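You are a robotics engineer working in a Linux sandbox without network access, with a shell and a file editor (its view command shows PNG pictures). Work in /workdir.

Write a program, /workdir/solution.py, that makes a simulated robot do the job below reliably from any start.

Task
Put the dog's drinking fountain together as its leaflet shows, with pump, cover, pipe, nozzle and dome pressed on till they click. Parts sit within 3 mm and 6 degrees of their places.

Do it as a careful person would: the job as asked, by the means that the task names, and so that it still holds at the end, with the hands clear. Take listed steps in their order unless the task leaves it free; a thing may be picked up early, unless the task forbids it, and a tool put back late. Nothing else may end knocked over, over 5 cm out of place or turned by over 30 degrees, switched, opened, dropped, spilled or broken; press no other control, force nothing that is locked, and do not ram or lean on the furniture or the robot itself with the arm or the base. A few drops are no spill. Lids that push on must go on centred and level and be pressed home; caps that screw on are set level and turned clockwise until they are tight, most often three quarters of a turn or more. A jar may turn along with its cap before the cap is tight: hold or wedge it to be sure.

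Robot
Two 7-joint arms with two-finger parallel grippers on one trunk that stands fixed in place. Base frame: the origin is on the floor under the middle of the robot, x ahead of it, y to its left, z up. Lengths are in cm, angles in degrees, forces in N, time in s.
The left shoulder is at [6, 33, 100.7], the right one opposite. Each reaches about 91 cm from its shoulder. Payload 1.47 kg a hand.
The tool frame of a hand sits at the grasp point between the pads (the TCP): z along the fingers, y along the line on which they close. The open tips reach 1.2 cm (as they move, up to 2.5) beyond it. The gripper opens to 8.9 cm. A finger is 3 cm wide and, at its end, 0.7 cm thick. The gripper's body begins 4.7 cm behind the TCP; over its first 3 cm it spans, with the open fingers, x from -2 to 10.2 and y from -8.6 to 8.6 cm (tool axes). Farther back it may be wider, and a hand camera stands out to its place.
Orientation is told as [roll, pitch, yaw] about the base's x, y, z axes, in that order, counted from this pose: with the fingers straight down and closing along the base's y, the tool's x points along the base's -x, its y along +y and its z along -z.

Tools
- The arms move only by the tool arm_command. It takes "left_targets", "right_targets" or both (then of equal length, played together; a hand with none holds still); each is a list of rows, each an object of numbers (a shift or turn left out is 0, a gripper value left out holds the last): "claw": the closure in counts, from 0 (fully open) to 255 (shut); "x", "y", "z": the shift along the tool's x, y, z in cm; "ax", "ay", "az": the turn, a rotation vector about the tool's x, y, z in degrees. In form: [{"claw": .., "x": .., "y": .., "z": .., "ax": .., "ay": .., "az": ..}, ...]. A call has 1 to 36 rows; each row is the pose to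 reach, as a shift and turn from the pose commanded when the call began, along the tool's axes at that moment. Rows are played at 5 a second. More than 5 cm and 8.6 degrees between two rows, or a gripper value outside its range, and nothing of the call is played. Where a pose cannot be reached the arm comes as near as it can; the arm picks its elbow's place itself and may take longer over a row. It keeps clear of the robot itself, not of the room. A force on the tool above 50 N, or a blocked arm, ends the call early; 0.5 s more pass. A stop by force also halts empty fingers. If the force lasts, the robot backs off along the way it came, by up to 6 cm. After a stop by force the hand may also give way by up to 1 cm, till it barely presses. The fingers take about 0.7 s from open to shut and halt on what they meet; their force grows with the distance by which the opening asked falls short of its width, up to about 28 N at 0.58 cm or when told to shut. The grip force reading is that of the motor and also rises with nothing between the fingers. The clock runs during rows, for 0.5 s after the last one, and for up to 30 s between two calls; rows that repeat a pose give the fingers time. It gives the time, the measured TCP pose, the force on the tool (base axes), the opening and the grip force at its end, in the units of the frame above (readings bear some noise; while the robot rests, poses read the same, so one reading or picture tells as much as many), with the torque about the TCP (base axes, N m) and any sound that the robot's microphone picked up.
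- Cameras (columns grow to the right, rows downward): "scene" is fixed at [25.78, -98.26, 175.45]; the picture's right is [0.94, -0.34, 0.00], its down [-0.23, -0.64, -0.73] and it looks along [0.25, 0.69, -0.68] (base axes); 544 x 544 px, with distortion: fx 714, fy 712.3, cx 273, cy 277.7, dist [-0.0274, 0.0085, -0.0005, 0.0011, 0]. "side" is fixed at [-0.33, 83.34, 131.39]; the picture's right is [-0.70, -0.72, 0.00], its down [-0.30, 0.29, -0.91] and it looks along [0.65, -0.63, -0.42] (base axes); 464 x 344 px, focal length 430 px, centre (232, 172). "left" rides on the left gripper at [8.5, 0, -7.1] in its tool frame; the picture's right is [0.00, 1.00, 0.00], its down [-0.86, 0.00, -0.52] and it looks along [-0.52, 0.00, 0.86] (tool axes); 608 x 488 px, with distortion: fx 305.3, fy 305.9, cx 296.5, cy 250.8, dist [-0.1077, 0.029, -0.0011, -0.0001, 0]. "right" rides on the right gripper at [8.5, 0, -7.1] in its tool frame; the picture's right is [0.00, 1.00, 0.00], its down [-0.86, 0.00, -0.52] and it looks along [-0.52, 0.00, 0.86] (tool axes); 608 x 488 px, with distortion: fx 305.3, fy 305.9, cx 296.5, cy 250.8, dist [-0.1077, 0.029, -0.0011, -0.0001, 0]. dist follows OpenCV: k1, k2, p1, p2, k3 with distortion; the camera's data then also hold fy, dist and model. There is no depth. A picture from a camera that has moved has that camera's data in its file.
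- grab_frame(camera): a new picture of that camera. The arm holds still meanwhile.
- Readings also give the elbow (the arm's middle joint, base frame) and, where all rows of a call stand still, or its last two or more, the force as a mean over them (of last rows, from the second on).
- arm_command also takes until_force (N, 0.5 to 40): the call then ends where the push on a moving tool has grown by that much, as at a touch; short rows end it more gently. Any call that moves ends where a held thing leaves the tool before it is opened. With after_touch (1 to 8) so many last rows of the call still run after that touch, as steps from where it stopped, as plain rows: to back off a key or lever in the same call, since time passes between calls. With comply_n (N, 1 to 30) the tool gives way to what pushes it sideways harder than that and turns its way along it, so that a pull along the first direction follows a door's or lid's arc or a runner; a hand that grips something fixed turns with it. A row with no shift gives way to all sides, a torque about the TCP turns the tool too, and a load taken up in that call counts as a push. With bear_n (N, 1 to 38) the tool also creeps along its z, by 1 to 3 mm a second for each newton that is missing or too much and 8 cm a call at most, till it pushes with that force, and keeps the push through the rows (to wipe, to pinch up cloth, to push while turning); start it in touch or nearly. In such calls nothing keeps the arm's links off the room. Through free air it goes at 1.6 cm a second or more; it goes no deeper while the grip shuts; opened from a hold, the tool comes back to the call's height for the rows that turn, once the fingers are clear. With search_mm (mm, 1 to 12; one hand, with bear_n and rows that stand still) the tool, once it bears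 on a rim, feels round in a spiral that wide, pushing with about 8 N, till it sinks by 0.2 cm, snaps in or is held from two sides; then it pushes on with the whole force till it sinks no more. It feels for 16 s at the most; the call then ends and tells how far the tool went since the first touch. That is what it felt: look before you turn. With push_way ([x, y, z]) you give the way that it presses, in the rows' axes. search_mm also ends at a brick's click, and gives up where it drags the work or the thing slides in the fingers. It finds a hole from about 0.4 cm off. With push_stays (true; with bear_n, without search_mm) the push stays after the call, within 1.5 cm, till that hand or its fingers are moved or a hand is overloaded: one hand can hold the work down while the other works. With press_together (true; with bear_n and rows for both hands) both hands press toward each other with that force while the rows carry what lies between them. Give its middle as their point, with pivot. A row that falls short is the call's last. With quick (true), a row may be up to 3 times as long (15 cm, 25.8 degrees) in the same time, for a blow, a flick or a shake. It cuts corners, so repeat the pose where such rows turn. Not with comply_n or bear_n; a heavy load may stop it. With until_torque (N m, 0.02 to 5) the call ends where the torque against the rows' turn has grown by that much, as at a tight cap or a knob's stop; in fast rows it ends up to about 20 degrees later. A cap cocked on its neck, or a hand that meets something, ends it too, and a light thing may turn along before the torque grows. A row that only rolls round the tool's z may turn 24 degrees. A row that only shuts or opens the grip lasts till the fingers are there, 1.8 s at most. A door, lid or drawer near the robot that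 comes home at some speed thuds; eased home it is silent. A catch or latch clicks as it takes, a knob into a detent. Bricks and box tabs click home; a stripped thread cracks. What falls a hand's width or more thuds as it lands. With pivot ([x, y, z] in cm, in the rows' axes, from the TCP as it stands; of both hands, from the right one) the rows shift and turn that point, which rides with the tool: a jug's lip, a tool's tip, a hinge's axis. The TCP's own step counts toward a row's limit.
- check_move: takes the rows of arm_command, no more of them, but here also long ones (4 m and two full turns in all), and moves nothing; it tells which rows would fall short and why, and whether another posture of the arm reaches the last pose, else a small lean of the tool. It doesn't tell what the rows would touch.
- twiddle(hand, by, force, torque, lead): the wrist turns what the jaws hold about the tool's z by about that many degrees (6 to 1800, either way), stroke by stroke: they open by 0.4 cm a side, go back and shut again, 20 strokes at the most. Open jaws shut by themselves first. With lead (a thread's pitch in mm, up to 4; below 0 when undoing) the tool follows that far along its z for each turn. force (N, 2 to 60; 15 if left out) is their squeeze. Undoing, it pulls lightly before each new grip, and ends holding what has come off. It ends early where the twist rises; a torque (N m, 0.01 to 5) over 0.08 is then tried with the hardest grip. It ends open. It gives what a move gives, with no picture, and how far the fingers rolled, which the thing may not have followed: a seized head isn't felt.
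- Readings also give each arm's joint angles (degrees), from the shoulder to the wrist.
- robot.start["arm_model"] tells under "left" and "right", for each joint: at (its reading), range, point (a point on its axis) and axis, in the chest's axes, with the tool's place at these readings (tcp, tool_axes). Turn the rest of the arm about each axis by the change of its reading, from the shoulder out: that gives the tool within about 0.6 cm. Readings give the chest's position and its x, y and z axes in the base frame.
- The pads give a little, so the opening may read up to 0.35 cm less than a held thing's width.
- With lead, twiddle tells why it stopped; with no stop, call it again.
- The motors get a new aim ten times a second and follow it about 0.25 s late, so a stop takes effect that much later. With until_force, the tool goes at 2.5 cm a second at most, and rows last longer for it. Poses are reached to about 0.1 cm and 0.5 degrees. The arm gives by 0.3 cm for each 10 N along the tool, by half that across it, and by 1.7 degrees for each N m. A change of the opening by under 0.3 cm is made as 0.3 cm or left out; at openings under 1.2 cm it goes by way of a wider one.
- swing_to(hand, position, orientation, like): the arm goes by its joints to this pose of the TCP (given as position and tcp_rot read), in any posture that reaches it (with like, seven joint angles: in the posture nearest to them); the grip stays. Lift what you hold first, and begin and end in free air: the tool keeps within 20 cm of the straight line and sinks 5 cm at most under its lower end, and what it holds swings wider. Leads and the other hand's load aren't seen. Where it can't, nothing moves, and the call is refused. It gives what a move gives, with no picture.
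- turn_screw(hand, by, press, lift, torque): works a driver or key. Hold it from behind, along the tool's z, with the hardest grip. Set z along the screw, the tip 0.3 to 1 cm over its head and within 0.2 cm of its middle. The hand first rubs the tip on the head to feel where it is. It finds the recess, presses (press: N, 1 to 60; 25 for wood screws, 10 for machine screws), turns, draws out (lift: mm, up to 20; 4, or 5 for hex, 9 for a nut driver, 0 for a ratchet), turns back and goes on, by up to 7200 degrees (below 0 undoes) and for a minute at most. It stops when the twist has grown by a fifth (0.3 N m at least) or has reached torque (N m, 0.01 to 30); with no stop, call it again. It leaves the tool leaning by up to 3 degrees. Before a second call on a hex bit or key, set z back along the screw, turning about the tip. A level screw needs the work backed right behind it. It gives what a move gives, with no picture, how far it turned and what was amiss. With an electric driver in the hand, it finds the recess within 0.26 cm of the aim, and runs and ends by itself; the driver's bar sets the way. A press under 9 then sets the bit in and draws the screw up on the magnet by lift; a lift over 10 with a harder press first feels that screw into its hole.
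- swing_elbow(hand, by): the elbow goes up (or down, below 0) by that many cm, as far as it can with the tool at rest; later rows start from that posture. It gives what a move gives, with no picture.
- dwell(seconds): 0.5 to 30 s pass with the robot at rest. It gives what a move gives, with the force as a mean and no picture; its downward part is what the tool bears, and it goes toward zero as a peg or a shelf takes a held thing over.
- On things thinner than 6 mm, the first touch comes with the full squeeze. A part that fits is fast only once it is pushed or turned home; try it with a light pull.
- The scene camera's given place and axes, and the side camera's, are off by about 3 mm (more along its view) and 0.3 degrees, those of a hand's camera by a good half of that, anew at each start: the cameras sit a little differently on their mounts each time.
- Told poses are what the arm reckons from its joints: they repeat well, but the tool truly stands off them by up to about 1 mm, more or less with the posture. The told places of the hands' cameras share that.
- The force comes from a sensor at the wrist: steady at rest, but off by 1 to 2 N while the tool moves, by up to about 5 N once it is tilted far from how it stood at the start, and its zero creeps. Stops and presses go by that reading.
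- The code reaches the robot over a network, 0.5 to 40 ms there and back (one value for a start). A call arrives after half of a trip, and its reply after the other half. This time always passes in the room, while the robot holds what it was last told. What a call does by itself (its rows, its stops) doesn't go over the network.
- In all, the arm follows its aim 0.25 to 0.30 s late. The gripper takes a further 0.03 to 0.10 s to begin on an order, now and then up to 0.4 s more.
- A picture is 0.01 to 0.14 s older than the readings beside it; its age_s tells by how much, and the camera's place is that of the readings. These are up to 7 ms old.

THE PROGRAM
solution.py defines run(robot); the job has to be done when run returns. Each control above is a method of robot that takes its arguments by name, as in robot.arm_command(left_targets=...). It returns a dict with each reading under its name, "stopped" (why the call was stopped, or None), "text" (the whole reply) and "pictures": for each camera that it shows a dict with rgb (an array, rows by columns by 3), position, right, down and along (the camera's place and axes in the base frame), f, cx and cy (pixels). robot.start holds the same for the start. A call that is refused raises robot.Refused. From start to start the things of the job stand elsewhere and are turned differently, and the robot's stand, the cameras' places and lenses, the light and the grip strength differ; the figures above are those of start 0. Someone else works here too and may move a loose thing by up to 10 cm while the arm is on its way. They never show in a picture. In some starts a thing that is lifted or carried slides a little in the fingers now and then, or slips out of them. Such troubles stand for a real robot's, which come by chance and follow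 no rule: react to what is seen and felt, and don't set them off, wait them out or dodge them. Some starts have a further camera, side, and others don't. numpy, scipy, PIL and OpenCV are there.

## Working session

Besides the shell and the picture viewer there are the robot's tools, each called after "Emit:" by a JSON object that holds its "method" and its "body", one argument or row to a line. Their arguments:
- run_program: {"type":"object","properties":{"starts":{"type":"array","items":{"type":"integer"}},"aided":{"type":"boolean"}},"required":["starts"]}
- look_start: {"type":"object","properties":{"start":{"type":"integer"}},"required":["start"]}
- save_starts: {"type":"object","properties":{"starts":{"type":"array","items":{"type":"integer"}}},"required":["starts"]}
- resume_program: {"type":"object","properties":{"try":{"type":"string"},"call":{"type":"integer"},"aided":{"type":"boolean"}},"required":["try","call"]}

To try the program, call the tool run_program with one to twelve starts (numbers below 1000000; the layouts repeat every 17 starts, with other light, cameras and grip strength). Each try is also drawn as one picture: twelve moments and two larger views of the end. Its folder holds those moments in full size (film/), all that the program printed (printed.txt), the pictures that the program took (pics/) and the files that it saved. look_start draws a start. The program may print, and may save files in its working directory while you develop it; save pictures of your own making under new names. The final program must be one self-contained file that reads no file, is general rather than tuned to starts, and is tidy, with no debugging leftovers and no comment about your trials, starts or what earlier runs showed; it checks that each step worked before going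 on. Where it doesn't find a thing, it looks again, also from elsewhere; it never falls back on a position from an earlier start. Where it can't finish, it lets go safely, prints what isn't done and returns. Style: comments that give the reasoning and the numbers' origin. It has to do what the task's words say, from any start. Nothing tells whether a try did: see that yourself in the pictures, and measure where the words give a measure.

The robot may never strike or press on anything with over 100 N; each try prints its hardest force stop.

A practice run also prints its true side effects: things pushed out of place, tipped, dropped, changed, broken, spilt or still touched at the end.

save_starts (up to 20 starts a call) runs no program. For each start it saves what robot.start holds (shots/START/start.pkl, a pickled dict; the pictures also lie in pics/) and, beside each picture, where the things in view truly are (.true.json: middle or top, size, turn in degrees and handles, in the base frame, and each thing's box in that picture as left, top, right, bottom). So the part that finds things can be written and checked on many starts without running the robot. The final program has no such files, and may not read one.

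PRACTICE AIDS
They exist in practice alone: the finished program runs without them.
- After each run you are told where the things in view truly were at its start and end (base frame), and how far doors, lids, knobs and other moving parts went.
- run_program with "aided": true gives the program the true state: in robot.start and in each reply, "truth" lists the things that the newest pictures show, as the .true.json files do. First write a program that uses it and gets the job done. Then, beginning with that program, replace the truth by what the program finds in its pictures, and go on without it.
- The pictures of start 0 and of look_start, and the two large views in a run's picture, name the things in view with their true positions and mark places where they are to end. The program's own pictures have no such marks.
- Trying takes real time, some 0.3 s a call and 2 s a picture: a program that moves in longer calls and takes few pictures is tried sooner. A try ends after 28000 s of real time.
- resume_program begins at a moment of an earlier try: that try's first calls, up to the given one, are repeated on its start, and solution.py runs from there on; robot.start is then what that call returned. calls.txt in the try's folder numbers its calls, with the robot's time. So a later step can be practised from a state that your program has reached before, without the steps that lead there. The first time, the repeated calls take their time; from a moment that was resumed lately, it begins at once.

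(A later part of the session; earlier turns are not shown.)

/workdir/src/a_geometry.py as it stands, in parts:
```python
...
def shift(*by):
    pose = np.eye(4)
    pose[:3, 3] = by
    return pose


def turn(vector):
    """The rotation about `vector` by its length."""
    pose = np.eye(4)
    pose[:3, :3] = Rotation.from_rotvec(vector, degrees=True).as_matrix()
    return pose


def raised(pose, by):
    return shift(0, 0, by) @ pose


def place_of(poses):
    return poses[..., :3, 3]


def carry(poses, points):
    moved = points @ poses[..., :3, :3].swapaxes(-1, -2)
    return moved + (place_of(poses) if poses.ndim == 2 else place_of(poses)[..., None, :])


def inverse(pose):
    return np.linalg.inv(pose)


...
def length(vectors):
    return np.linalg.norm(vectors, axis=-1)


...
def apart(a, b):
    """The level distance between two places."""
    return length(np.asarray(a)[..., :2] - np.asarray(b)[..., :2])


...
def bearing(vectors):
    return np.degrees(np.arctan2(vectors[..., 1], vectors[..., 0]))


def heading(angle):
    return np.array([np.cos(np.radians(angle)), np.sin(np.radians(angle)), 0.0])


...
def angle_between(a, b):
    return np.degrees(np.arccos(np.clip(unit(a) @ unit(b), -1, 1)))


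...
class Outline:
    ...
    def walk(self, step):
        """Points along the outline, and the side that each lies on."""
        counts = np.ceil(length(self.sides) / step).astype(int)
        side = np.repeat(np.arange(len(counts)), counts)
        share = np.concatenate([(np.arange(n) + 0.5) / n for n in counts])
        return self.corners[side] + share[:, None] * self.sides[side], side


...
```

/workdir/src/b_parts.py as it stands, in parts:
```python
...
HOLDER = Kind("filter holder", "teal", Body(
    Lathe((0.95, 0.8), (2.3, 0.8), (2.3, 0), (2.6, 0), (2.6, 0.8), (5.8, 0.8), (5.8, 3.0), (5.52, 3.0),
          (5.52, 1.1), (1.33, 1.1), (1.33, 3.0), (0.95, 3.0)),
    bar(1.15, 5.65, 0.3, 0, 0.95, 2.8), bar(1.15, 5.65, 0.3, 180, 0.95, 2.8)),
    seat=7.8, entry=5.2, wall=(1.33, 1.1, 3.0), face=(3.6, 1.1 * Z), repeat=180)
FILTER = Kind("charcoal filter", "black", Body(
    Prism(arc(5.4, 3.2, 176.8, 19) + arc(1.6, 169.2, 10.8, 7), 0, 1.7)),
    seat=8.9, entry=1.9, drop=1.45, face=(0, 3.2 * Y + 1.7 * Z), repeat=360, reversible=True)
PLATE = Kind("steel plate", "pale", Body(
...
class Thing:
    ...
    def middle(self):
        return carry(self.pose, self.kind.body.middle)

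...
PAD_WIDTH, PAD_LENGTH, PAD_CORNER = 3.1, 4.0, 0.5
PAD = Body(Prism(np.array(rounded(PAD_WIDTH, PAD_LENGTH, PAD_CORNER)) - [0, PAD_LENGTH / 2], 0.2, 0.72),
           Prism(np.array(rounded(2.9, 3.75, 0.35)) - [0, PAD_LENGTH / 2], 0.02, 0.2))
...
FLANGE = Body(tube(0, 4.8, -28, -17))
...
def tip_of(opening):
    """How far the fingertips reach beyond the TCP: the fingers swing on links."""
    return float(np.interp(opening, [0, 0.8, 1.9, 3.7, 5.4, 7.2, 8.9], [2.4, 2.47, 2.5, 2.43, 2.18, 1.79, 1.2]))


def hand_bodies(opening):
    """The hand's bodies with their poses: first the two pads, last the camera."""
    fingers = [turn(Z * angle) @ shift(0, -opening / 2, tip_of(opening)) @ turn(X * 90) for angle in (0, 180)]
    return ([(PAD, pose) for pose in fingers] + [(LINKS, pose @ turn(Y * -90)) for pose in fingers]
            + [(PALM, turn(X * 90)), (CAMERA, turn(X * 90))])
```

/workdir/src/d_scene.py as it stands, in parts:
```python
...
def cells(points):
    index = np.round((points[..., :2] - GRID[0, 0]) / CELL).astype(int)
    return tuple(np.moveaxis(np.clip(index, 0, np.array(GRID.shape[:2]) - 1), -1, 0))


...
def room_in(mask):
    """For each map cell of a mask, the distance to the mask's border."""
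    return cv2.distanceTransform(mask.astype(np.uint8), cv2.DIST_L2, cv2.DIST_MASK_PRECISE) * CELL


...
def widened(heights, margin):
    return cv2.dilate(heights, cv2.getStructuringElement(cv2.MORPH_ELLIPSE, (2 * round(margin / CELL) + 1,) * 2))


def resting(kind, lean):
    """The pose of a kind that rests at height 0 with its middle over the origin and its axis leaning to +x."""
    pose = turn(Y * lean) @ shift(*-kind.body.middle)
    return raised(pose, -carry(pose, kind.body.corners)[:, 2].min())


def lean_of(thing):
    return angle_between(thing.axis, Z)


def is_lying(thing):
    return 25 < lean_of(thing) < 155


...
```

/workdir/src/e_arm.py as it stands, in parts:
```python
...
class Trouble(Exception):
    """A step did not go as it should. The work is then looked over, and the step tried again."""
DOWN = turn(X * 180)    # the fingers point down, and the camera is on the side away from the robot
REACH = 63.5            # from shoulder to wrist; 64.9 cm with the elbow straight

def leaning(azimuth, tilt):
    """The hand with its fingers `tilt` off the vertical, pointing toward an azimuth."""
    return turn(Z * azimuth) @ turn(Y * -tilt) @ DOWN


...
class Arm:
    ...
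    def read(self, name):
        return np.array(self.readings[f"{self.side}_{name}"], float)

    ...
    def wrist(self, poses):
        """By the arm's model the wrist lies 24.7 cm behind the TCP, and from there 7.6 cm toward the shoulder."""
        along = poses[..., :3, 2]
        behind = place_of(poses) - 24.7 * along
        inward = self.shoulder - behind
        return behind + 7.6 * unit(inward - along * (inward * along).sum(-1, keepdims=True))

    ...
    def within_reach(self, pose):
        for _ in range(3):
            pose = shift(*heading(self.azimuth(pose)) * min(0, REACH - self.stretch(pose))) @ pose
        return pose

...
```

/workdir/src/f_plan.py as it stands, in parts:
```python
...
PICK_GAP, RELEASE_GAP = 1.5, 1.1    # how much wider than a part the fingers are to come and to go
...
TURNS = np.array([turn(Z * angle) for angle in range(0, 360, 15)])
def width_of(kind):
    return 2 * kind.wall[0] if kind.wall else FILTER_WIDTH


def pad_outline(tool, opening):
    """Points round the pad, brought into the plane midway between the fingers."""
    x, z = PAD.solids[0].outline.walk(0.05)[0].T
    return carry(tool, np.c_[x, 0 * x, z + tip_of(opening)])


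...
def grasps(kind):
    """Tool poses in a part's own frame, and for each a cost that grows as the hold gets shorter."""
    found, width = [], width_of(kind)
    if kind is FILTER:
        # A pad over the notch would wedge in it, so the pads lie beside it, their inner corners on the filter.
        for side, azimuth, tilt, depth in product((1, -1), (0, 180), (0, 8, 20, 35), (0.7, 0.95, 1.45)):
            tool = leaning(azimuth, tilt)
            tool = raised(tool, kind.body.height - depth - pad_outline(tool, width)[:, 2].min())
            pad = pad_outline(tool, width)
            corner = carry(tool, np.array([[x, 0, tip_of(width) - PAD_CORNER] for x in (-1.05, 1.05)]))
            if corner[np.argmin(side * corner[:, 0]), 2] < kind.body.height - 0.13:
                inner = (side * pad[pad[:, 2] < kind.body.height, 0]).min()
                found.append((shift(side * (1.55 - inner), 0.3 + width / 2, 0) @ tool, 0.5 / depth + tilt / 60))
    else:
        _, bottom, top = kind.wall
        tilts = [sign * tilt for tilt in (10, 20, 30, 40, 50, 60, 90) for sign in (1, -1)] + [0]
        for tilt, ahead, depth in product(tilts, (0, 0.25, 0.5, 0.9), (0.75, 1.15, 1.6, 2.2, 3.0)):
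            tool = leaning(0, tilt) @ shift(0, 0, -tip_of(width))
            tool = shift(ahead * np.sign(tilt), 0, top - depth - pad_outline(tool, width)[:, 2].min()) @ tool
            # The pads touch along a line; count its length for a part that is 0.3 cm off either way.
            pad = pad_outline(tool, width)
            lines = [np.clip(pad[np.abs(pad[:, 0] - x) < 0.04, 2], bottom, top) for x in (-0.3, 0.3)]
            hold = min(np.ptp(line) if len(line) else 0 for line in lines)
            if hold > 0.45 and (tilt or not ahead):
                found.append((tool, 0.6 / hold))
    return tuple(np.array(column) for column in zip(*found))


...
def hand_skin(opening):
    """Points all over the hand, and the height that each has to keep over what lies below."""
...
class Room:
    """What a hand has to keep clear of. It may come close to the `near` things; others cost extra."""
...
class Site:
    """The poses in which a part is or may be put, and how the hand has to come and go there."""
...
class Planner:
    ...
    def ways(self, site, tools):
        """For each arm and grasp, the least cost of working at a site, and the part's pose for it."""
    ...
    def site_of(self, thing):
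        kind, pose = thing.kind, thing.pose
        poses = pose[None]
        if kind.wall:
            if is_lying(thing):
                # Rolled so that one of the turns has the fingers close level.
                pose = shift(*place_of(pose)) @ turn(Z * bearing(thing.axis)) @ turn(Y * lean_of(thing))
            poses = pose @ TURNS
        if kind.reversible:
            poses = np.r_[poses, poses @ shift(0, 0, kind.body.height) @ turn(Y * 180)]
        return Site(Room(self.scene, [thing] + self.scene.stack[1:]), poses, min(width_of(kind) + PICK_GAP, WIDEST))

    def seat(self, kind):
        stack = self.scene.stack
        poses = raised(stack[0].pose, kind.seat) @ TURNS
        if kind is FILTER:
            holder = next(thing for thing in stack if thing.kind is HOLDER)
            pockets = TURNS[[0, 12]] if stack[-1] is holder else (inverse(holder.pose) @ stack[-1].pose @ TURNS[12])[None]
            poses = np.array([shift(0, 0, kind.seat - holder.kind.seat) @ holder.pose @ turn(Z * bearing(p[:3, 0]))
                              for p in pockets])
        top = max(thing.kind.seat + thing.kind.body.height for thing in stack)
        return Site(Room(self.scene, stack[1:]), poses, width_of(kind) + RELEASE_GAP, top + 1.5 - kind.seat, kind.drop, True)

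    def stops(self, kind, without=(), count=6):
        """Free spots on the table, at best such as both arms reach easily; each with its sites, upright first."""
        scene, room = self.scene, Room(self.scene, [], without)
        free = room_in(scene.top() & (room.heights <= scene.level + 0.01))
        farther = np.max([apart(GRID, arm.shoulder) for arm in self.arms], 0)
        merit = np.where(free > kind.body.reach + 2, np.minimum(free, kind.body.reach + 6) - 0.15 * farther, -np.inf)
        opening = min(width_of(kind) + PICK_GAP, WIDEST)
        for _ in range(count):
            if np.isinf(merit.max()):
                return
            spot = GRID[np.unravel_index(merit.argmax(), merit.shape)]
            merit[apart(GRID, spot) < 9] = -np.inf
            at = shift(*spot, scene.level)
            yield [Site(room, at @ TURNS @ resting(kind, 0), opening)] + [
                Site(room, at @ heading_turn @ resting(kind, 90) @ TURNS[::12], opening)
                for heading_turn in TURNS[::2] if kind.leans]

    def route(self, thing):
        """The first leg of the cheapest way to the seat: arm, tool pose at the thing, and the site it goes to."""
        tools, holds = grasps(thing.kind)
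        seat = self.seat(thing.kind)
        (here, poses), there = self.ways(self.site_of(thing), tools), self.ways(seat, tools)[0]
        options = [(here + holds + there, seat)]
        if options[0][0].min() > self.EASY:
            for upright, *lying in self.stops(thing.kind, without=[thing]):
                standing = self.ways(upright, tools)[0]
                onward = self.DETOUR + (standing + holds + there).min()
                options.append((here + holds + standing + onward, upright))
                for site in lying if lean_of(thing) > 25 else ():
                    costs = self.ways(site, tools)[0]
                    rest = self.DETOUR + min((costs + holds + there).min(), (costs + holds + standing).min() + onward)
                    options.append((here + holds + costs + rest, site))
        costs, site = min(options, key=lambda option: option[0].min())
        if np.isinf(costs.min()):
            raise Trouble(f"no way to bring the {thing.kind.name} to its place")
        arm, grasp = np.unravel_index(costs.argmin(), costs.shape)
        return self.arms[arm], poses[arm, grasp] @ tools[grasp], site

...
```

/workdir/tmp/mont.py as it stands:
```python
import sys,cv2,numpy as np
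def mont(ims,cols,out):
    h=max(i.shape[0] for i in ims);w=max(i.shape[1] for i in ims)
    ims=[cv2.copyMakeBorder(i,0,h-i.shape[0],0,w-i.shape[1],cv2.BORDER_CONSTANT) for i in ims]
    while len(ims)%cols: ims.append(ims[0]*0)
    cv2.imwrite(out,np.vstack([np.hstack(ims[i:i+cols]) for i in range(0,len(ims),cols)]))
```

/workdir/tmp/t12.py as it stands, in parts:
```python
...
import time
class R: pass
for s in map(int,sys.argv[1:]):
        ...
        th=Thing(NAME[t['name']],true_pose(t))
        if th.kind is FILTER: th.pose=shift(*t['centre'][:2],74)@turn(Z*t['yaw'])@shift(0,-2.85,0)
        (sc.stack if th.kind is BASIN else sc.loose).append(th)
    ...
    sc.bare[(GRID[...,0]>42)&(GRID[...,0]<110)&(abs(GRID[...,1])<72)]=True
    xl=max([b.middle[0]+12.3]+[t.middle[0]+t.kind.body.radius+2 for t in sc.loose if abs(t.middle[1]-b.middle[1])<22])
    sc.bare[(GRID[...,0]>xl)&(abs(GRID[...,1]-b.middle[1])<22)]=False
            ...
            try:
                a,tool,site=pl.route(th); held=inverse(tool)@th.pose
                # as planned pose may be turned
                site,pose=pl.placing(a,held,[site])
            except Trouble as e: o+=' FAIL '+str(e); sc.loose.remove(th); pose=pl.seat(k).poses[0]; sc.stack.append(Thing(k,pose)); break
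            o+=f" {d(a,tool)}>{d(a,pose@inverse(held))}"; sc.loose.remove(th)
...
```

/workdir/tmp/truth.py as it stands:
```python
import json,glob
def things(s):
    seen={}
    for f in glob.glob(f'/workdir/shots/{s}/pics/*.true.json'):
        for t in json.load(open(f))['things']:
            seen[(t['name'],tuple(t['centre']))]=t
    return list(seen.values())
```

```bash
cd /workdir; python - <<'E'
p='/workdir/src/f_plan.py'; s=open(p).read()
a=s.index("    def stops("); b=s.index("        costs, site = min(options")
s=s[:a]+'''    def stops(self, kind, lying, without=()):
        """For each of up to six free spots, at best such as both arms reach easily: its sites, upright first."""
        scene, room = self.scene, Room(self.scene, [], without)
        free = room_in(scene.top() & (room.heights <= scene.level + 0.01))
        farther = np.max([apart(GRID, arm.shoulder) for arm in self.arms], 0)
        merit = np.where(free > kind.body.reach + 2, np.minimum(free, kind.body.reach + 6) - 0.15 * farther, -np.inf)
        # The heading of a filter, or of a part on its side, decides how it can be taken up again.
        groups = [TURNS @ resting(kind, 0)] if kind.wall else list(TURNS[:, None] @ resting(kind, 0))
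        groups += [turned @ resting(kind, 90) @ TURNS[::12] for turned in TURNS[::2] if lying and kind.leans]
        for _ in range(6):
            if np.isinf(merit.max()):
                return
            spot = GRID[np.unravel_index(merit.argmax(), merit.shape)]
            merit[apart(GRID, spot) < 9] = -np.inf
            yield [Site(room, shift(*spot, scene.level) @ poses, width_of(kind) + PICK_GAP) for poses in groups]

    def route(self, thing):
        """The first leg of the cheapest way to the seat: arm, tool pose at the thing, and the site it goes to."""
        tools, holds = grasps(thing.kind)
        seat = self.seat(thing.kind)
        (here, poses), there = self.ways(self.site_of(thing), tools), self.ways(seat, tools)[0]
        options = [(here + holds + there, seat)]
        if options[0][0].min() > self.EASY:
            for sites in self.stops(thing.kind, lean_of(thing) > 25, without=[thing]):
                stays = [self.ways(site, tools)[0] for site in sites]
                onwards = [self.DETOUR + (stay + holds + there).min() for stay in stays]
                for site, stay, onward in zip(sites, stays, onwards):
                    by_upright = self.DETOUR + (stay + holds + stays[0]).min() + onwards[0]
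                    options.append((here + holds + stay + min(onward, by_upright), site))
'''+s[b:]
s=s.replace("poses, min(width_of(kind) + PICK_GAP, WIDEST))","poses, width_of(kind) + PICK_GAP)")
a=s.index("        if kind is FILTER:\n            holder"); b=s.index("        top = max(thing.kind.seat")
s=s[:a]+'''        if kind is FILTER and stack[-1].kind is HOLDER:
            poses = raised(stack[-1].pose, FILTER.seat - HOLDER.seat) @ TURNS[::12]
        elif kind is FILTER:
            poses = stack[-1].pose @ TURNS[12:13]
'''+s[b:]
open(p,'w').write(s)
E
(python tmp/t12.py 0 1 2 3 4 6 7 8 > tmp/a.txt 2>&1 & python tmp/t12.py 9 10 11 13 14 15 16 5 12 > tmp/b.txt 2>&1; wait); cat tmp/a.txt tmp/b.txt | sed 's/ p[lr][0-9]*//g'
```

```text
0 24  | pump l10/4>l10/5 | impe l10/-3>l10/5 | cove l10/-4>l10/5 | slee r30/7>r30/0 | pipe l10/-1>l10/5 | towe l20/-8>l20/5 | hold l10/-13>l10/5 | filt r0/-84>r0/-53@64,-4 r0/-14>r0/94@53,3 l8/5>l8/-26 | filt r0/94>r0/-52@52,-27 l8/6>l8/-30 |at r40/2>r40/0 | nozz l40/-59>l50/6 | dome l20/-3>l20/5
1 15  | pump r10/-1>r10/8 | impe l10/35>l10/1 | cove r10/7>r10/8 | slee r10/3>r10/8 | pipe l10/-6>l10/1 | towe l10/-0>l10/1 | hold l10/-3>l10/1 | filt l0/9>l0/-1 | filt r0/-9>r0/104@54,-0 l0/-8>l0/3 |at r30/17>r30/8 | nozz l50/-10>l40/91 | dome l20/-4>l20/1
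2 15  | pump r20/-0>r20/5 | impe l0/-5>l0/-2 | cove l0/-4>l0/-2 | slee l10/8>l10/-2 | pipe l10/-5>l10/-2 | towe l40/-38>l40/-2 | hold l10/-6>l10/-2 | filt l8/-47>l8/-33 | filt r0/-93>r0/-59@52,-20 l0/2>l0/-35 |at r20/-1>r20/5 | nozz l50/-5>l40/88 | dome l10/-6>l10/-2
3 20  | pump l0/5>l0/-6 | impe l0/-7>l0/-21 | cove l0/-4>l0/-6 | slee r0/-4>r0/-4 | pipe l0/-1>l0/-6 | towe l10/-7>l10/-7 | hold l20/-10>l20/-7 | filt r0/-79>r0/83 | filt r0/96>r0/-59@52,-20 l0/2>l0/-40 |at r10/-3>r10/-4 | nozz l40/3>l50/-8 | dome l50/-5>l50/-8
4 17  | pump l0/-0>l0/-7 | impe l0/-2>l0/-7 | cove l0/1>l0/-7 | slee r10/50>r10/-3 | pipe l0/7>l0/-7 | towe l0/-1>l0/-7 | hold l0/17>l0/-7 | filt r8/6>r8/-38 | filt r0/5>r0/147 |at r10/-5>r10/-3 | nozz FAIL no way to put the part down as it is held | dome l30/-1>l30/-8
6 11  | pump r0/-3>r0/-4 | impe l0/1>l0/-7 | cove r0/-6>r0/-4 | slee r0/-5>r0/-4 | pipe l0/-3>l0/-7 | towe l10/2>l10/-7 | hold l10/30>l10/-8 | filt l0/-3>l0/26 | filt r0/14>r0/-38 |at r10/7>r10/-4 | nozz FAIL no way to bring the nozzle to itsace | dome l10/0>l10/-8
7 15  | pump l0/-6>l0/-3 | impe l0/-4>l0/-3 | cove r10/-8>r10/1 | slee l0/6>l0/-3 | pipe l0/1>l0/-3 | towe l0/-5>l0/-3 | hold l0/21>l0/-3 | filt l0/-16>l0/30 | filt r0/-53>r0/-50@49,-17 l0/16>l0/24 |at r20/3>r20/1 | nozz l27/-12>l40/-77 | dome l30/-5>l30/-4
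8 12  | pump r0/5>r0/6 | impe l0/0>l0/3 | cove r30/-11>r30/7 | slee r0/-7>r0/6 | pipe l0/3>l0/3 | towe l10/2>l10/3 | hold l10/7>l10/3 | filt r0/68>r0/-23 | filt r0/-112>r0/-28 |at r0/-3>r0/6 | nozz l40/-67>l50/4 | dome l10/-4>l10/3
9 15  | pump r0/-38>r0/6 | impe l10/-7>l10/1 | cove r0/-5>r0/6 | slee r0/-1>r0/6 | pipe l10/-6>l10/1 | towe l20/-4>l20/1 | hold l10/-22>l10/1 | filt r0/-86>r0/94 | filt r0/33>r0/-58@52,-21 l8/3>l8/-34 |at r30/8>r30/7 | nozz l50/-32>l40/108 | dome r10/-6>r10/6
10 16  | pump r0/2>r0/-1 | impe l0/-6>l0/-2 | cove r0/-10>r0/-1 | slee r0/1>r0/-1 | pipe l0/7>l0/-2 | towe l0/-3>l0/-2 | hold l0/-60>l0/-2 | filt r0/48>r0/87 | filt r0/33>r0/104@48,-12 l0/-1>l0/-36 |at r10/11>r10/-1 | nozz r50/30>r40/-91 | dome l30/14>l30/-3
11 13  | pump l30/-21>l30/-8 | impe l10/3>l10/-8 | cove l10/-1>l10/-8 | slee l30/2>l30/-8 | pipe l10/0>l10/-8 | towe l20/-6>l20/-8 | hold l10/-46>l10/-8 | filt l8/-61>l8/-39 | filt r0/-33>r0/-60@52,-25 l8/5>l8/-42 |at l30/-4>l30/-8 | nozz l30/-65>l60/-48 | dome l10/8>l10/-8
13 14  | pump r0/25>r0/-3 | impe r0/7>r0/12 | cove r0/5>r0/-3 | slee r0/-2>r0/-3 | pipe l10/-1>l10/-8 | towe r10/4>r10/-3 | hold l10/13>l10/-8 | filt r0/-21>r0/-32 | filt r8/-152>r8/-38 |at r10/-4>r10/-3 | nozz r40/52>r50/-4 | dome FAIL no way to bring the dome to itsace
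14 18  | pump l0/-1>l0/-1 | impe l0/84>l0/-1 | cove r0/-7>r0/-0 | slee r0/3>r0/-0 | pipe l0/4>l0/-1 | towe l0/6>l0/-1 | hold l0/1>l0/-1 | filt FAIL no way to bring the charcoal filter to itsace | filt r0/19>r0/-61 |at r10/-5>r10/-0 | nozz l0/78>l0/19@49,-17 r40/-36>r50/-0 | dome l20/2>l20/-1
15 15  | pump l0/3>l0/6 | impe l30/14>l30/94 | cove l0/-1>l0/6 | slee r10/5>r10/-7 | pipe l0/-7>l0/6 | towe l0/6>l0/6 | hold l0/-6>l0/6 | filt r0/-5>r0/-52 | filt r0/-8>r0/-22@54,-15 l0/42>l0/4 |at r10/2>r10/-7 | nozz l30/-1>l60/7 | dome l0/-41>l0/6
16 15  | pump l30/11>l30/0 | impe l0/-1>l0/-15 | cove l0/5>l0/0 | slee l0/1>l0/0 | pipe l0/7>l0/0 | towe l0/4>l0/0 | hold l0/-24>l0/0 | filt l0/24>l0/-31 | filt r0/13>r0/-58@56,-17 l0/3>l0/-29 |at l20/2>l20/0 | nozz l30/30>l60/0 | dome l30/-4>l30/0
5 18  | pump r20/-7>r20/7 | impe l0/-45>l0/-14 | cove l0/-5>l0/1 | slee r20/-36>r20/7 | pipe l0/1>l0/1 | towe l0/-3>l0/1 | hold l0/6>l0/1 | filt l0/94>l0/-2 | filt r0/40>r0/95@53,2 l0/-10>l0/3 |at r20/-7>r20/7 | nozz l35/-101>l0/7@52,-1 l50/7>l40/-89 | dome FAIL no way to bring the dome to itsace
12 12  | pump r10/5>r10/6 | impe r20/-8>r20/40 | cove r10/15>r10/6 | slee r10/-6>r10/6 | pipe l20/4>l20/-1 | towe l20/8>l20/-1 | hold l20/-4>l20/-1 | filt r0/-48>r0/-71 | filt FAIL no way to bring the charcoal filter to itsace |at r30/18>r30/6 | nozz l40/-83>l50/-1 | dome l20/2>l20/-1
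```

```bash
cd /workdir; python - <<'E'
import sys; sys.path.insert(0,'tmp')
from dev import *
print({t['name'] for s in range(17) for t in things(s)})
for k in ORDER: print(k.name,len(grasps(k)[0]),end='; ')
T,c=grasps(FILTER)
for t,cc in zip(T,c): print(place_of(t),round(angle_between(t[:3,2],-Z)),t[:3,0],round(cc,2))
T,c=grasps(DOME)
for t,cc in zip(T,c):
    if t[2,0]>=0 and pad_outline(t,4.8)[:,2].min()>0: print(place_of(t),round(angle_between(t[:3,2],-Z)),round(cc,2))
print(len(hand_skin(5.)[0]))
E
```

```text
{'charcoal filter', 'foam sleeve', 'slotted tower', 'steel drinking plate', 'pump', 'peg stand', 'nozzle', 'splash dome', 'impeller', 'fountain basin', 'pump cover', 'riser pipe', 'filter holder'}
pump 211; impeller 211; pump cover 211; foam sleeve 211; riser pipe 211; slotted tower 211; filter holder 211; charcoal filter 36; charcoal filter 36; steel plate 211; nozzle 211; dome 211; [3.1  2.7  3.27] 0 [1. 0. 0.] 0.71
[3.1  2.7  3.02] 0 [1. 0. 0.] 0.53
[3.1  2.7  2.52] 0 [1. 0. 0.] 0.34
[2.88 2.7  3.39] 8 [0.99 0.   0.14] 0.85
[2.91 2.7  3.14] 8 [0.99 0.   0.14] 0.66
[2.98 2.7  2.64] 8 [0.99 0.   0.14] 0.48
[2.53 2.7  3.51] 20 [0.94 0.   0.34] 1.05
[2.62 2.7  3.26] 20 [0.94 0.   0.34] 0.86
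[2.8  2.7  2.76] 20 [0.94 0.   0.34] 0.68
[2.14 2.7  3.55] 35 [0.82 0.   0.57] 1.3
[2.31 2.7  3.3 ] 35 [0.82 0.   0.57] 1.11
[2.65 2.7  2.8 ] 35 [0.82 0.   0.57] 0.93
[3.1  2.7  3.27] 0 [-1.  0.  0.] 0.71
[3.1  2.7  3.02] 0 [-1.  0.  0.] 0.53
[3.1  2.7  2.52] 0 [-1.  0.  0.] 0.34
[3.33 2.7  3.14] 8 [-0.99  0.    0.14] 0.66
[3.33 2.7  2.64] 8 [-0.99  0.    0.14] 0.48
[3.63 2.7  2.76] 20 [-0.94  0.    0.34] 0.68
[-3.1   2.7   3.27] 0 [1. 0. 0.] 0.71
[-3.1   2.7   3.02] 0 [1. 0. 0.] 0.53
[-3.1   2.7   2.52] 0 [1. 0. 0.] 0.34
[-3.33  2.7   3.14] 8 [0.99 0.   0.14] 0.66
[-3.33  2.7   2.64] 8 [0.99 0.   0.14] 0.48
[-3.63  2.7   2.76] 20 [0.94 0.   0.34] 0.68
[-3.1   2.7   3.27] 0 [-1.  0.  0.] 0.71
[-3.1   2.7   3.02] 0 [-1.  0.  0.] 0.53
[-3.1   2.7   2.52] 0 [-1.  0.  0.] 0.34
[-2.88  2.7   3.39] 8 [-0.99  0.    0.14] 0.85
[-2.91  2.7   3.14] 8 [-0.99  0.    0.14] 0.66
[-2.98  2.7   2.64] 8 [-0.99  0.    0.14] 0.48
[-2.53  2.7   3.51] 20 [-0.94  0.    0.34] 1.05
[-2.62  2.7   3.26] 20 [-0.94  0.    0.34] 0.86
[-2.8   2.7   2.76] 20 [-0.94  0.    0.34] 0.68
[-2.14  2.7   3.55] 35 [-0.82  0.    0.57] 1.3
[-2.31  2.7   3.3 ] 35 [-0.82  0.    0.57] 1.11
[-2.65  2.7   2.8 ] 35 [-0.82  0.    0.57] 0.93
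[-0.39  0.    2.66] 10 1.15
[-0.14  0.    2.66] 10 1.06
[0.11 0.   2.66] 10 0.99
[0.51 0.   2.66] 10 0.88
[0.12 0.   2.76] 20 1.0
[-0.23  0.    2.8 ] 30 1.14
[-0.56  0.    2.77] 40 1.21
[-0.84  0.    2.68] 50 1.15
[-1.06  0.    2.54] 60 0.98
[-1.77  0.    1.8 ] 90 0.9
[-1.37  0.    1.8 ] 90 0.8
[0.   0.   2.52] 0 0.8
1722
```

```bash
cd /workdir; python - <<'E'
p='/workdir/tmp/t12.py'; s=open(p).read()
s=s.replace("except Trouble as e: o+=' FAIL '+str(e);","except Trouble as e: o+=' FAIL '+str(e); dbg(pl,th);")
s=s.replace("class R: pass","""def dbg(pl,th):
    tools,holds=grasps(th.kind); a=pl.ways(pl.site_of(th),tools)[0]; b=pl.ways(pl.seat(th.kind),tools)[0]
    for n,c in (('pick',a),('seat',b)):
        print(' ',th.kind.name,n,[sorted({int(round(angle_between(t[:3,2],-Z))*np.sign(t[2,0])) for t in tools[np.isfinite(r)]}) for r in c])
    print('  stops',[s[0].poses[0][:2,3] for s in pl.stops(th.kind,False,[th])])""")
open(p,'w').write(s)
E
(python tmp/t12.py 13 6 > tmp/a.txt 2>&1 & python tmp/t12.py 5 14 > tmp/b.txt 2>&1; wait); cat tmp/a.txt tmp/b.txt | grep "^ "
```

```text
  dome pick [[], []]
  dome seat [[-60, -50, -40, -30, -20, -10, 10, 20, 30, 40, 50, 60], [-60, -50, -40, -30, -20, -10, 10, 20, 30, 40, 50, 60]]
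  stops [array([50.,  0.]), array([50.75, -9.  ]), array([ 50.75, -18.  ]), array([ 59.75, -18.5 ]), array([ 50.75, -27.  ]), array([53.75,  8.25])]
  nozzle pick [[], []]
  nozzle seat [[-60, -50, -40, -30, -20, -10, 0, 10, 20, 30, 40, 50, 60], [-60, -50, -40, -30, -20, -10, 10, 20, 30, 40, 50, 60]]
  stops [array([50.  , -7.75]), array([49.  ,  1.25]), array([ 50.25, -16.75]), array([ 59.25, -16.25]), array([ 50.25, -25.75]), array([61.5, 19. ])]
  dome pick [[], []]
  dome seat [[-60, -50, -40, -30, -20, -10, 0, 10, 20, 30, 40, 50, 60], [-60, -50, -40, -30, -20, 20, 30, 40, 50, 60]]
  stops [array([50.75,  0.  ]), array([50.75, -9.  ]), array([50.,  9.]), array([59.75, -8.  ]), array([ 50.75, -18.  ]), array([50.75, 18.  ])]
  charcoal filter pick [[], []]
  charcoal filter seat [[0, 8], [0, 8]]
  stops [array([ 54.  , -18.85]), array([ 52.  , -27.85]), array([ 54. , -51.6]), array([65.25, 39.9 ]), array([54.  , 48.65]), array([ 78.25, -39.85])]
```

```bash
cd /workdir; cat > src/f_plan.py <<'E'


# ---------------------------------------------------------------------------------------------
# Planning: which arm takes a part, how, and whether it is set down on the way.
# All approaches are vertical, so a hand that is clear of the height map has a clear way there.
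# ---------------------------------------------------------------------------------------------

PICK_GAP, RELEASE_GAP = 1.5, 1.1    # how much wider than a part the fingers are as they come and as they go
TURNS = np.array([turn(Z * angle) for angle in range(0, 360, 15)])


def width_of(kind):
    """A filter is taken from its straight face to its arc, 1.6 cm beside its middle."""
    return 2 * kind.wall[0] if kind.wall else 4.8


def pad_outline(tool, opening):
    """Points round the pad, brought into the plane midway between the fingers."""
    x, z = PAD.solids[0].outline.walk(0.05)[0].T
    return carry(tool, np.c_[x, 0 * x, z + tip_of(opening)])


def lowered_to(height, tool, opening):
    return raised(tool, height - pad_outline(tool, opening)[:, 2].min())


def hold_of(pad, lines, bottom, top):
    """The pads touch along upright lines; the length of the shortest."""
    spans = [np.clip(pad[np.abs(pad[:, 0] - x) < 0.04, 2], bottom, top) for x in lines]
    return min(np.ptp(span) if len(span) else 0 for span in spans)


def wall_grasps(kind):
    """Across a round wall, at any angle to the axis that the part's ways of resting call for."""
    (_, bottom, top), width = kind.wall, width_of(kind)
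    tilts = [10, 20, 30, 40, 50, 60] + [75, 90, 110, 130] * bool(kind.leans)
    for tilt, ahead, depth in product([0, *tilts, *np.negative(tilts)], (0, 0.25, 0.5, 0.9), (0.75, 1.15, 1.6, 2.2, 3)):
        tool = shift(ahead * np.sign(tilt), 0, 0) @ leaning(0, tilt) @ shift(0, 0, -tip_of(width))
        tool = lowered_to(top - depth, tool, width)
        # The part may turn out to stand 0.3 cm off, either way.
        hold = hold_of(pad_outline(tool, width), (-0.3, 0.3), bottom, top)
        if hold > 0.45 and (tilt or not ahead):
            yield tool, 0.6 / hold


def filter_grasps():
    top, width = FILTER.body.height, width_of(FILTER)
    for side, azimuth in product((1, -1), (0, 180)):
        # Square on. A pad over the notch would wedge in it, so the pads lie beside it, and their
        # inner corners have to be on the filter, or its arc is squeezed out from under them.
        for tilt, depth in product((0, 8, 13, 20, 35), (0.7, 0.95, 1.12, 1.45)):
            tool = lowered_to(top - depth, leaning(azimuth, tilt), width)
            pad = pad_outline(tool, width)
            corners = carry(tool, np.array([[x, 0, tip_of(width) - PAD_CORNER] for x in (-1.05, 1.05)]))
            if corners[np.argmin(side * corners[:, 0]), 2] < top - 0.13:
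                inner = (side * pad[pad[:, 2] < top, 0]).min()
                yield shift(side * (1.55 - inner), 0.3 + width / 2, 0) @ tool, 0.5 / depth + tilt / 60
        # Aslant, from the arc to a corner of the notch: to fetch one that lies far off and broadside on.
        for slant, tilt in product((30, 45), (25, 35, 45)):
            corner = carry(turn(Z * -side * slant), np.array([-side * 1.57, 0.3, 0]))
            tool = lowered_to(0.25, leaning(azimuth, tilt), 5.4 - corner[1])
            pad = pad_outline(tool, 5.4 - corner[1])
            aside = -corner[0] - side * (side * pad[pad[:, 2] < top, 0]).max()
            if hold_of(pad + aside * X, (0, corner[0]), 0, top) > 0.6:
                yield turn(Z * side * slant) @ shift(aside, (5.4 + corner[1]) / 2, 0) @ tool, 2.0


@cache
def grasps(kind):
    """Tool poses in a part's own frame, and for each a cost that grows as the hold gets shorter."""
    return tuple(np.array(column) for column in zip(*(wall_grasps(kind) if kind.wall else filter_grasps())))


@cache
def hand_skin(width, spread):
    """Points all over a hand that is to close on `width`, and the height each has to keep over what lies below."""
    points, margins = [], []
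    for body, pose in hand_bodies(width + spread) + [(FLANGE, np.eye(4))]:
        if body is PAD:
            # The tips swing forward as the fingers close.
            cloud, spacing = carry(raised(pose, tip_of(width) - tip_of(width + spread)), body.corners), 0.3
        else:
            cloud, spacing = carry(pose, np.r_[body.corners, body.skin]), 2.0 if body is FLANGE else 1.2
        points.append(cloud[np.unique(np.round(cloud / spacing), axis=0, return_index=True)[1]])
        margins += [0.2 if body is PAD else 0.6] * len(points[-1])
    return np.concatenate(points), np.array(margins)


class Room:
    """What a hand has to keep clear of. It may come close to the `near` things; others cost extra."""
    BERTHS = ((0.6, 0.8), (1.2, 0.4), (2.0, 0.2))   # a sideways distance, and the cost of going nearer

    def __init__(self, scene, near, without=()):
        others = scene.heights([t for t in scene.stack + scene.loose if t not in [*near, *without]], with_foreign=True)
        self.heights = np.maximum(np.maximum(others, scene.heights(near)), scene.level)
        self.berths = [(widened(others, distance), cost) for distance, cost in self.BERTHS]

    def shortfall(self, tools, fingers):
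        """How much higher the hand would have to be."""
        skin, margins = hand_skin(*fingers)
        points = carry(tools, skin)
        return (self.heights[cells(points)] + margins - points[..., 2]).max(-1)

    def cost(self, tools, fingers, slack):
        cost = np.where(self.shortfall(tools, fingers) <= slack, 0, np.inf)
        points = carry(tools[cost == 0], hand_skin(*fingers)[0][::2])
        below = cells(points)
        cost[cost == 0] = sum(extra * (heights[below] > points[..., 2]).any(1) for heights, extra in self.berths)
        return cost

    def wrist_cost(self, wrists):
        """The wrist is a ball of 6 cm, and keeps 1 cm more."""
        points = wrists[..., None, :] + np.array([4 * heading(angle) - 7 * Z for angle in range(0, 360, 60)])
        heights = np.maximum(self.berths[-1][0], self.heights)
        return np.where((heights[cells(points)] < points[..., 2]).all(-1), 0, np.inf)


@dataclass
class Site:
    """The poses in which a part is or may be put, and how the hand has to come and go there."""
    room: Room
    poses: np.ndarray
    fingers: tuple          # the width that they close on, and how much wider they open
    lift: float = 5.0       # the height of the vertical approach
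    slack: float = 0.0      # how much higher the hand may stop
    is_seat: bool = False


class Planner:
    DETOUR = 1.0    # the cost of setting a part down on the way
    EASY = 2.2      # a direct way that costs less is taken without looking for others

    def __init__(self, arms, scene):
        self.arms, self.scene = arms, scene
        self.failed = []    # arms with tool poses that they could not reach

    def effort(self, arm, tools, lift, reserve):
        """An upright hand near the middle of its range sees best and reaches most truly.

        With a `reserve` of 1 the limits leave room for what only shows once the part is in the hand.
        """
        tilt = np.degrees(np.arccos(np.clip(-tools[..., 2, 2], -1, 1)))
        twist, stretch, above = np.abs(arm.twist(tools)), arm.stretch(tools), arm.stretch(raised(tools, lift))
        cost = (tilt / 50 + np.maximum(tilt - 35, 0) / 25 + twist / 400 + np.maximum(twist - 135, 0) / 50
                + np.maximum(np.maximum(stretch, above) - 61.5, 0) / 5 + np.maximum(32 - stretch, 0) / 10
                + np.maximum(-tools[..., 2, 0], 0))     # the camera hangs under the hand
        possible = ((tilt < 68 - 6 * reserve) & (twist < 168 - 6 * reserve) & (stretch > 22)
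                    & (np.maximum(stretch + 0.5, above) < STRAIGHT - 0.2 - 0.7 * reserve))
        for pose in (pose for other, pose in self.failed if other is arm):
            possible &= (length(place_of(tools) - place_of(pose)) > 3) | (
                np.abs(tools[..., :3, :3] - pose[:3, :3]).max((-1, -2)) > 0.22)
        return np.where(possible, cost, np.inf)

    def ways(self, site, tools, reserve=1):
        """For each arm and grasp, the least cost of working at a site, and the part's pose for it."""
        hands = site.poses[:, None] @ tools
        costs = np.array([self.effort(arm, hands, site.lift, reserve) + site.room.wrist_cost(arm.wrist(hands))
                          for arm in self.arms])
        for k in range(len(hands)):
            possible = np.isfinite(costs[:, k]).any(0)
            costs[:, k, possible] += site.room.cost(hands[k, possible], site.fingers, site.slack + 0.3 * (1 - reserve))
        return costs.min(1), site.poses[costs.argmin(1)]

    def site_of(self, thing):
        kind, pose = thing.kind, thing.pose
        if is_lying(thing):
            # Rolled so that in one of the turns the fingers close level.
            pose = shift(*place_of(pose)) @ turn(Z * bearing(thing.axis)) @ turn(Y * lean_of(thing))
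        poses = pose @ (TURNS if kind.wall else TURNS[:1])
        if kind.reversible and is_lying(thing):
            poses = np.r_[poses, poses @ shift(0, 0, kind.body.height) @ turn(Y * 180)]
        return Site(Room(self.scene, [thing] + self.scene.stack[1:]), poses, (width_of(kind), PICK_GAP))

    def seat(self, kind):
        stack = self.scene.stack
        poses = raised(stack[0].pose, kind.seat) @ TURNS
        if kind is FILTER and stack[-1].kind is HOLDER:
            poses = raised(stack[-1].pose, FILTER.seat - HOLDER.seat) @ TURNS[::12]
        elif kind is FILTER:
            poses = stack[-1].pose @ TURNS[12:13]
        lift = max(thing.kind.seat + thing.kind.body.height for thing in stack) + 1.2 - kind.seat
        return Site(Room(self.scene, stack[1:]), poses, (width_of(kind), RELEASE_GAP), lift, kind.drop, True)

    def stops(self, kind, lying, without=()):
        """For each of up to six free spots, at best such as both arms reach easily: its sites, upright first."""
        scene, room = self.scene, Room(self.scene, [], without)
        free = room_in(scene.top() & (room.heights <= scene.level + 0.01))
        farther = np.max([apart(GRID, arm.shoulder) for arm in self.arms], 0)
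        merit = np.where(free > kind.body.reach + 2, np.minimum(free, kind.body.reach + 6) - 0.15 * farther, -np.inf)
        # The heading of a filter, or of a part on its side, decides how it can be taken up again.
        groups = [TURNS @ resting(kind, 0)] if kind.wall else list(TURNS[:, None] @ resting(kind, 0))
        groups += [turned @ resting(kind, 90) @ TURNS[::12] for turned in TURNS[::2] if lying and kind.leans]
        for _ in range(6):
            if np.isinf(merit.max()):
                return
            spot = GRID[np.unravel_index(merit.argmax(), merit.shape)]
            merit[apart(GRID, spot) < 9] = -np.inf
            yield [Site(room, shift(*spot, scene.level) @ poses, (width_of(kind), PICK_GAP)) for poses in groups]

    def route(self, thing):
        """The first leg of the cheapest way to the seat: the arm, the thing's pose and grasp, and where it goes."""
        tools, holds = grasps(thing.kind)
        seat = self.seat(thing.kind)
        (here, poses), there = self.ways(self.site_of(thing), tools), self.ways(seat, tools)[0]
        options = [(here + holds + there, seat)]
        if options[0][0].min() > self.EASY:
            for sites in self.stops(thing.kind, lean_of(thing) > 25, without=[thing]):
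                stays = [self.ways(site, tools)[0] for site in sites]
                onwards = [self.DETOUR + (stay + holds + there).min() for stay in stays]
                for site, stay, onward in zip(sites, stays, onwards):
                    by_upright = self.DETOUR + (stay + holds + stays[0]).min() + onwards[0]
                    options.append((here + holds + stay + min(onward, by_upright), site))
        costs, site = min(options, key=lambda option: option[0].min())
        if np.isinf(costs.min()):
            raise Trouble("there is no way to bring it to its place")
        arm, grasp = np.unravel_index(costs.argmin(), costs.shape)
        return self.arms[arm], poses[arm, grasp], tools[grasp], site

    def placing(self, arm, held, sites):
        """The best of the sites for a part that is held in this way, and the part's pose there."""
        index = self.arms.index(arm)
        options = [(costs[index, 0], site, poses[index, 0]) for site in sites
                   for costs, poses in [self.ways(site, inverse(held)[None], reserve=0)]]
        cost, site, pose = min(options, key=lambda option: option[0], default=(np.inf, None, None))
        if np.isinf(cost):
            raise Trouble("there is no way to put it down as it is held")
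        return site, pose

    def pressing(self, point, opening, preferred):
        """An arm and a tool pose with the lowest corners of the fingertips on a point of the fountain."""
        tools = [leaning(0, tilt) for tilt in (0, 8, 16, 24, 32)]
        pads = [pad_outline(tool, opening) for tool in tools]
        tools = np.array([shift(*-pad[pad[:, 2] < pad[:, 2].min() + 0.01].mean(0)) @ tool for tool, pad in zip(tools, pads)])
        # The tips are meant to touch, so their margin is given up.
        site = Site(Room(self.scene, self.scene.stack[1:]), shift(*point) @ TURNS, (opening, 0), lift=3, slack=0.35)
        costs, poses = self.ways(site, tools)
        costs += [[0 if arm is preferred else 0.35] for arm in self.arms]
        if np.isinf(costs.min()):
            raise Trouble("there is no way to press it home")
        arm, index = np.unravel_index(costs.argmin(), costs.shape)
        return self.arms[arm], poses[arm, index] @ tools[index]
E
python - <<'E'
p='/workdir/src/e_arm.py'; s=open(p).read()
s=s.replace("REACH = 63.5            # from shoulder to wrist; 64.9 cm with the elbow straight","STRAIGHT = 64.9         # from shoulder to wrist with the elbow straight, by the arm's model")
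s=s.replace("min(0, REACH - self.stretch(pose))","min(0, STRAIGHT - 0.3 - self.stretch(pose))")
open(p,'w').write(s)
p='/workdir/src/b_parts.py'; s=open(p).read()
s=s.replace("drop=1.45","drop=1.55")
open(p,'w').write(s)
p='/workdir/tmp/t12.py'; s=open(p).read()
s=s.replace("a,tool,site=pl.route(th); held=inverse(tool)@th.pose","a,pp,g,site=pl.route(th); tool=pp@g\n                if not k.repeat or is_lying(th): th.pose=pp\n                held=inverse(tool)@th.pose")
s=s.replace("        if th.kind is FILTER:","        if abs(th.pose[2,3]-74)<.2 and t['tilt']<3: th.pose[2,3]=74\n        if th.kind is FILTER:")
open(p,'w').write(s)
E
(python tmp/t12.py 0 1 2 3 4 6 7 8 > tmp/a.txt 2>&1 & python tmp/t12.py 9 10 11 13 14 15 16 5 12 > tmp/b.txt 2>&1; wait); cat tmp/a.txt tmp/b.txt | sed 's/ p[lr][0-9]\+//g; s/| pump.*| hold/| hold/'
```

```text
0 12  | hold l10/-13>l10/5 | filt r0/-84>r0/-53@64,-4 r0/-14>r0/94@53,3 l0/4>l0/-24 | filt r0/94>r0/-52@52,-27 l8/6>l8/-30 | plat r40/2>r40/0 | nozz l40/-59>l50/6 | dome l10/-3>l10/5
1 9  | hold l10/-3>l10/1 | filt l0/9>l0/-1 | filt r0/-9>r0/104@54,-0 l0/-8>l0/3 | plat r30/17>r30/8 | nozz l50/-10>l40/91 | dome l20/-4>l20/1
2 9  | hold l10/-6>l10/-2 | filt l0/-45>l0/-31 | filt r0/-93>r0/-59@52,-20 l0/2>l0/-35 | plat r20/-1>r20/5 | nozz l50/-5>l40/88 | dome l10/-6>l10/-2
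3 10  | hold l20/-10>l20/-7 | filt r0/-79>r0/83 | filt r0/96>r0/-59@52,-20 l0/2>l0/-40 | plat r10/-3>r10/-4 | nozz l40/3>l50/-8 | dome l50/-5>l50/-8
4 13  | hold l0/17>l0/-7 | filt r13/6>r13/-39 | filt r0/5>r0/147 | plat r10/-5>r10/-3 | nozz l25/-91>l20/16@58,-18 r40/-33>r50/-4 | dome l30/-1>l30/-8
6 13  | hold l10/30>l10/-8 | filt l0/-3>l0/26 | filt r0/14>r0/-38 | plat r10/7>r10/-4 | nozz l25/51>l20/14@58,-15 r40/-36>r50/-5 | dome l0/0>l0/-7
7 10  | hold l0/21>l0/-3 | filt l0/-16>l0/30 | filt r13/-63>r13/-35 | plat r20/3>r20/1 | nozz l27/-12>l40/-77 | dome l30/-5>l30/-4
8 8  | hold l10/7>l10/3 | filt r0/68>r0/-23 | filt r0/-112>r0/-28 | plat r0/-3>r0/6 | nozz l40/-67>l50/4 | dome l10/-4>l10/3
9 10  | hold l10/-38>l10/1 | filt r0/94>r0/-71 | filt r0/33>r0/-58@52,-21 l8/3>l8/-18 | plat r30/8>r30/7 | nozz l50/-32>l40/108 | dome r10/-6>r10/6
10 10  | hold l0/-60>l0/-2 | filt r0/48>r0/87 | filt r0/33>r0/104@48,-12 l0/-1>l0/-36 | plat r20/-5>r20/-1 | nozz l40/-81>l50/-3 | dome l30/14>l30/-3
11 8  | hold l10/-46>l10/-8 | filt l8/-61>l8/-39 | filt r0/-33>r0/-47@61,-20 l13/14>l13/-44 | plat l40/-4>l40/-9 | nozz l30/-65>l60/-8 | dome l10/8>l10/-8
  dome pick [[], []]
  dome seat [[-60, -50, -40, -30, -20, -10, 10, 20, 30, 40, 50, 60], [-60, -50, -40, -30, -20, -10, 10, 20, 30, 40, 50, 60]]
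  stops [array([50.,  0.]), array([50.75, -9.  ]), array([ 50.75, -18.  ]), array([ 59.75, -18.5 ]), array([ 50.75, -27.  ]), array([53.75,  8.25])]
13 10  | hold l10/13>l10/-8 | filt r0/-21>r0/-32 | filt r0/30>r0/144 | plat r10/-4>r10/-3 | nozz r40/52>r50/-4 | dome FAIL there is no way to bring it to its place
14 14  | hold l0/1>l0/-1 | filt l25/-58>l25/5@64,40 r0/19>r0/-61 | filt l0/-41>l0/-3 | plat r10/-5>r10/-0 | nozz l0/78>l0/19@49,-17 r40/-36>r50/-0 | dome l20/2>l20/-1
15 9  | hold l0/-6>l0/6 | filt r0/-5>r0/-52 | filt r8/-10>r8/-58 | plat r10/2>r10/-7 | nozz l30/-1>l60/7 | dome l0/-41>l0/6
16 12  | hold l0/-24>l0/0 | filt l0/24>l0/-31 | filt r0/13>r0/-58@56,-17 l0/3>l0/-29 | plat l20/2>l20/0 | nozz l30/30>l60/0 | dome l30/-4>l30/0
  dome pick [[], []]
  dome seat [[-60, -50, -40, -30, -20, -10, 0, 10, 20, 30, 40, 50, 60], [-60, -50, -40, -30, -20, 20, 30, 40, 50, 60]]
  stops [array([50.75,  0.  ]), array([50.75, -9.  ]), array([50.,  9.]), array([59.75, -8.  ]), array([ 50.75, -18.  ]), array([50.75, 18.  ])]
5 13  | hold l0/6>l0/1 | filt l0/94>l0/-2 | filt r8/-142>r8/-57 | plat r20/-7>r20/7 | nozz l35/-101>l0/7@52,-1 l50/7>l40/-89 | dome FAIL there is no way to bring it to its place
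12 10  | hold l20/-4>l20/-1 | filt r0/-48>r0/-71 | filt r0/-10>r0/101@49,-1 l13/-11>l13/-20 | plat r30/18>r30/6 | nozz l40/-83>l50/-1 | dome l20/2>l20/-1
```

```bash
cd /workdir; python - <<'E'
import sys; sys.path.insert(0,'tmp')
from dev import *
for s in (5,13,12):
    print([t for t in things(s) if t['name'] in('splash dome',)])
E
```

```text
[{'name': 'splash dome', 'centre': [84.0, 31.5, 75.0], 'size': [4.8, 4.8, 2.1], 'yaw': -93.0, 'tilt': 0, 'foot_top_z': [74.0, 76.1]}]
[{'name': 'splash dome', 'centre': [85.7, -5.8, 75.0], 'size': [4.8, 4.8, 2.1], 'yaw': -33.0, 'tilt': 0, 'foot_top_z': [74.0, 76.1], 'box': [227, 382, 253, 394]}]
[{'name': 'splash dome', 'centre': [52.3, 39.6, 75.0], 'size': [4.8, 4.8, 2.1], 'yaw': 70.0, 'tilt': 0, 'foot_top_z': [74.0, 76.1], 'box': [155, 233, 186, 261]}]
```

```bash
cd /workdir; python - <<'E'
import cv2,sys
sys.path.insert(0,'tmp')
from mont import mont
mont([cv2.imread(f'shots/{s}/pics/'+sorted(f for f in __import__('os').listdir(f'shots/{s}/pics') if f.endswith('scene.png'))[0])[40:480,60:544] for s in (5,13,14)],3,'tmp/o.png')
E
```

```text
(no output)
```

```bash
cd /workdir; python - <<'E'
p='/workdir/src/f_plan.py'; s=open(p).read()
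a=s.index('        """The wrist is a ball'); b=s.index('@dataclass\nclass Site')
s=s[:a]+'''        """The wrist is a ball of 6 cm, and keeps 1 cm more."""
        ball = np.array([7 * carry(turn(Y * -lean) @ TURNS[0], -Z) for lean in (0, 25, 50, 75)])
        points = wrists[..., None, :] + carry(TURNS[::2], ball).reshape(-1, 3)
        return np.where((self.heights[cells(points)] < points[..., 2]).all(-1), 0, np.inf)


'''+s[b:]
s=s.replace('''        ball = np.array([7 * carry(turn(Y * -lean) @ TURNS[0], -Z) for lean in (0, 25, 50, 75)])
        points = wrists[..., None, :] + carry(TURNS[::2], ball).reshape(-1, 3)
''','''        underside = np.array([(x, y, -np.sqrt(49 - x * x - y * y)) for x, y in product(range(-6, 7, 2), repeat=2)
                              if x * x + y * y < 49])
        points = wrists[..., None, :] + underside
''')
open(p,'w').write(s)
p='/workdir/tmp/t12.py'; s=open(p).read()
s=s.replace("if abs(t.middle[1]-b.middle[1])<22])","if abs(t.middle[1]-b.middle[1])<27])")
open(p,'w').write(s)
E
(python tmp/t12.py 13 3 > tmp/a.txt 2>&1 & python tmp/t12.py 5 > tmp/b.txt 2>&1; wait); cat tmp/a.txt tmp/b.txt | sed 's/ p[lr][0-9]\+//g; s/| pump.*| hold/| hold/'
```

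```text
  dome pick [[], []]
  dome seat [[-60, -50, -40, -30, -20, -10, 10, 20, 30, 40, 50, 60], [-60, -50, -40, -30, -20, -10, 10, 20, 30, 40, 50, 60]]
  stops [array([50.,  0.]), array([50.75, -9.  ]), array([ 50.75, -18.  ]), array([ 59.75, -18.5 ]), array([ 50.75, -27.  ]), array([53.75,  8.25])]
13 13  | hold l10/13>l10/-8 | filt r0/-21>r0/-32 | filt r0/30>r0/144 | plat r10/-4>r10/-3 | nozz r40/52>r50/-4 | dome FAIL there is no way to bring it to its place
3 15  | hold l20/-10>l20/-7 | filt r0/-79>r0/83 | filt r0/96>r0/-59@52,-20 l0/2>l0/-40 | plat r10/-3>r10/-4 | nozz l40/3>l50/-8 | dome l50/-5>l50/-8
5 15  | hold l0/6>l0/1 | filt l0/94>l0/-2 | filt r8/-142>r8/-57 | plat r20/-7>r20/7 | nozz l35/-101>l0/7@52,-1 l50/7>l40/-89 | dome l30/-2>l30/1
```

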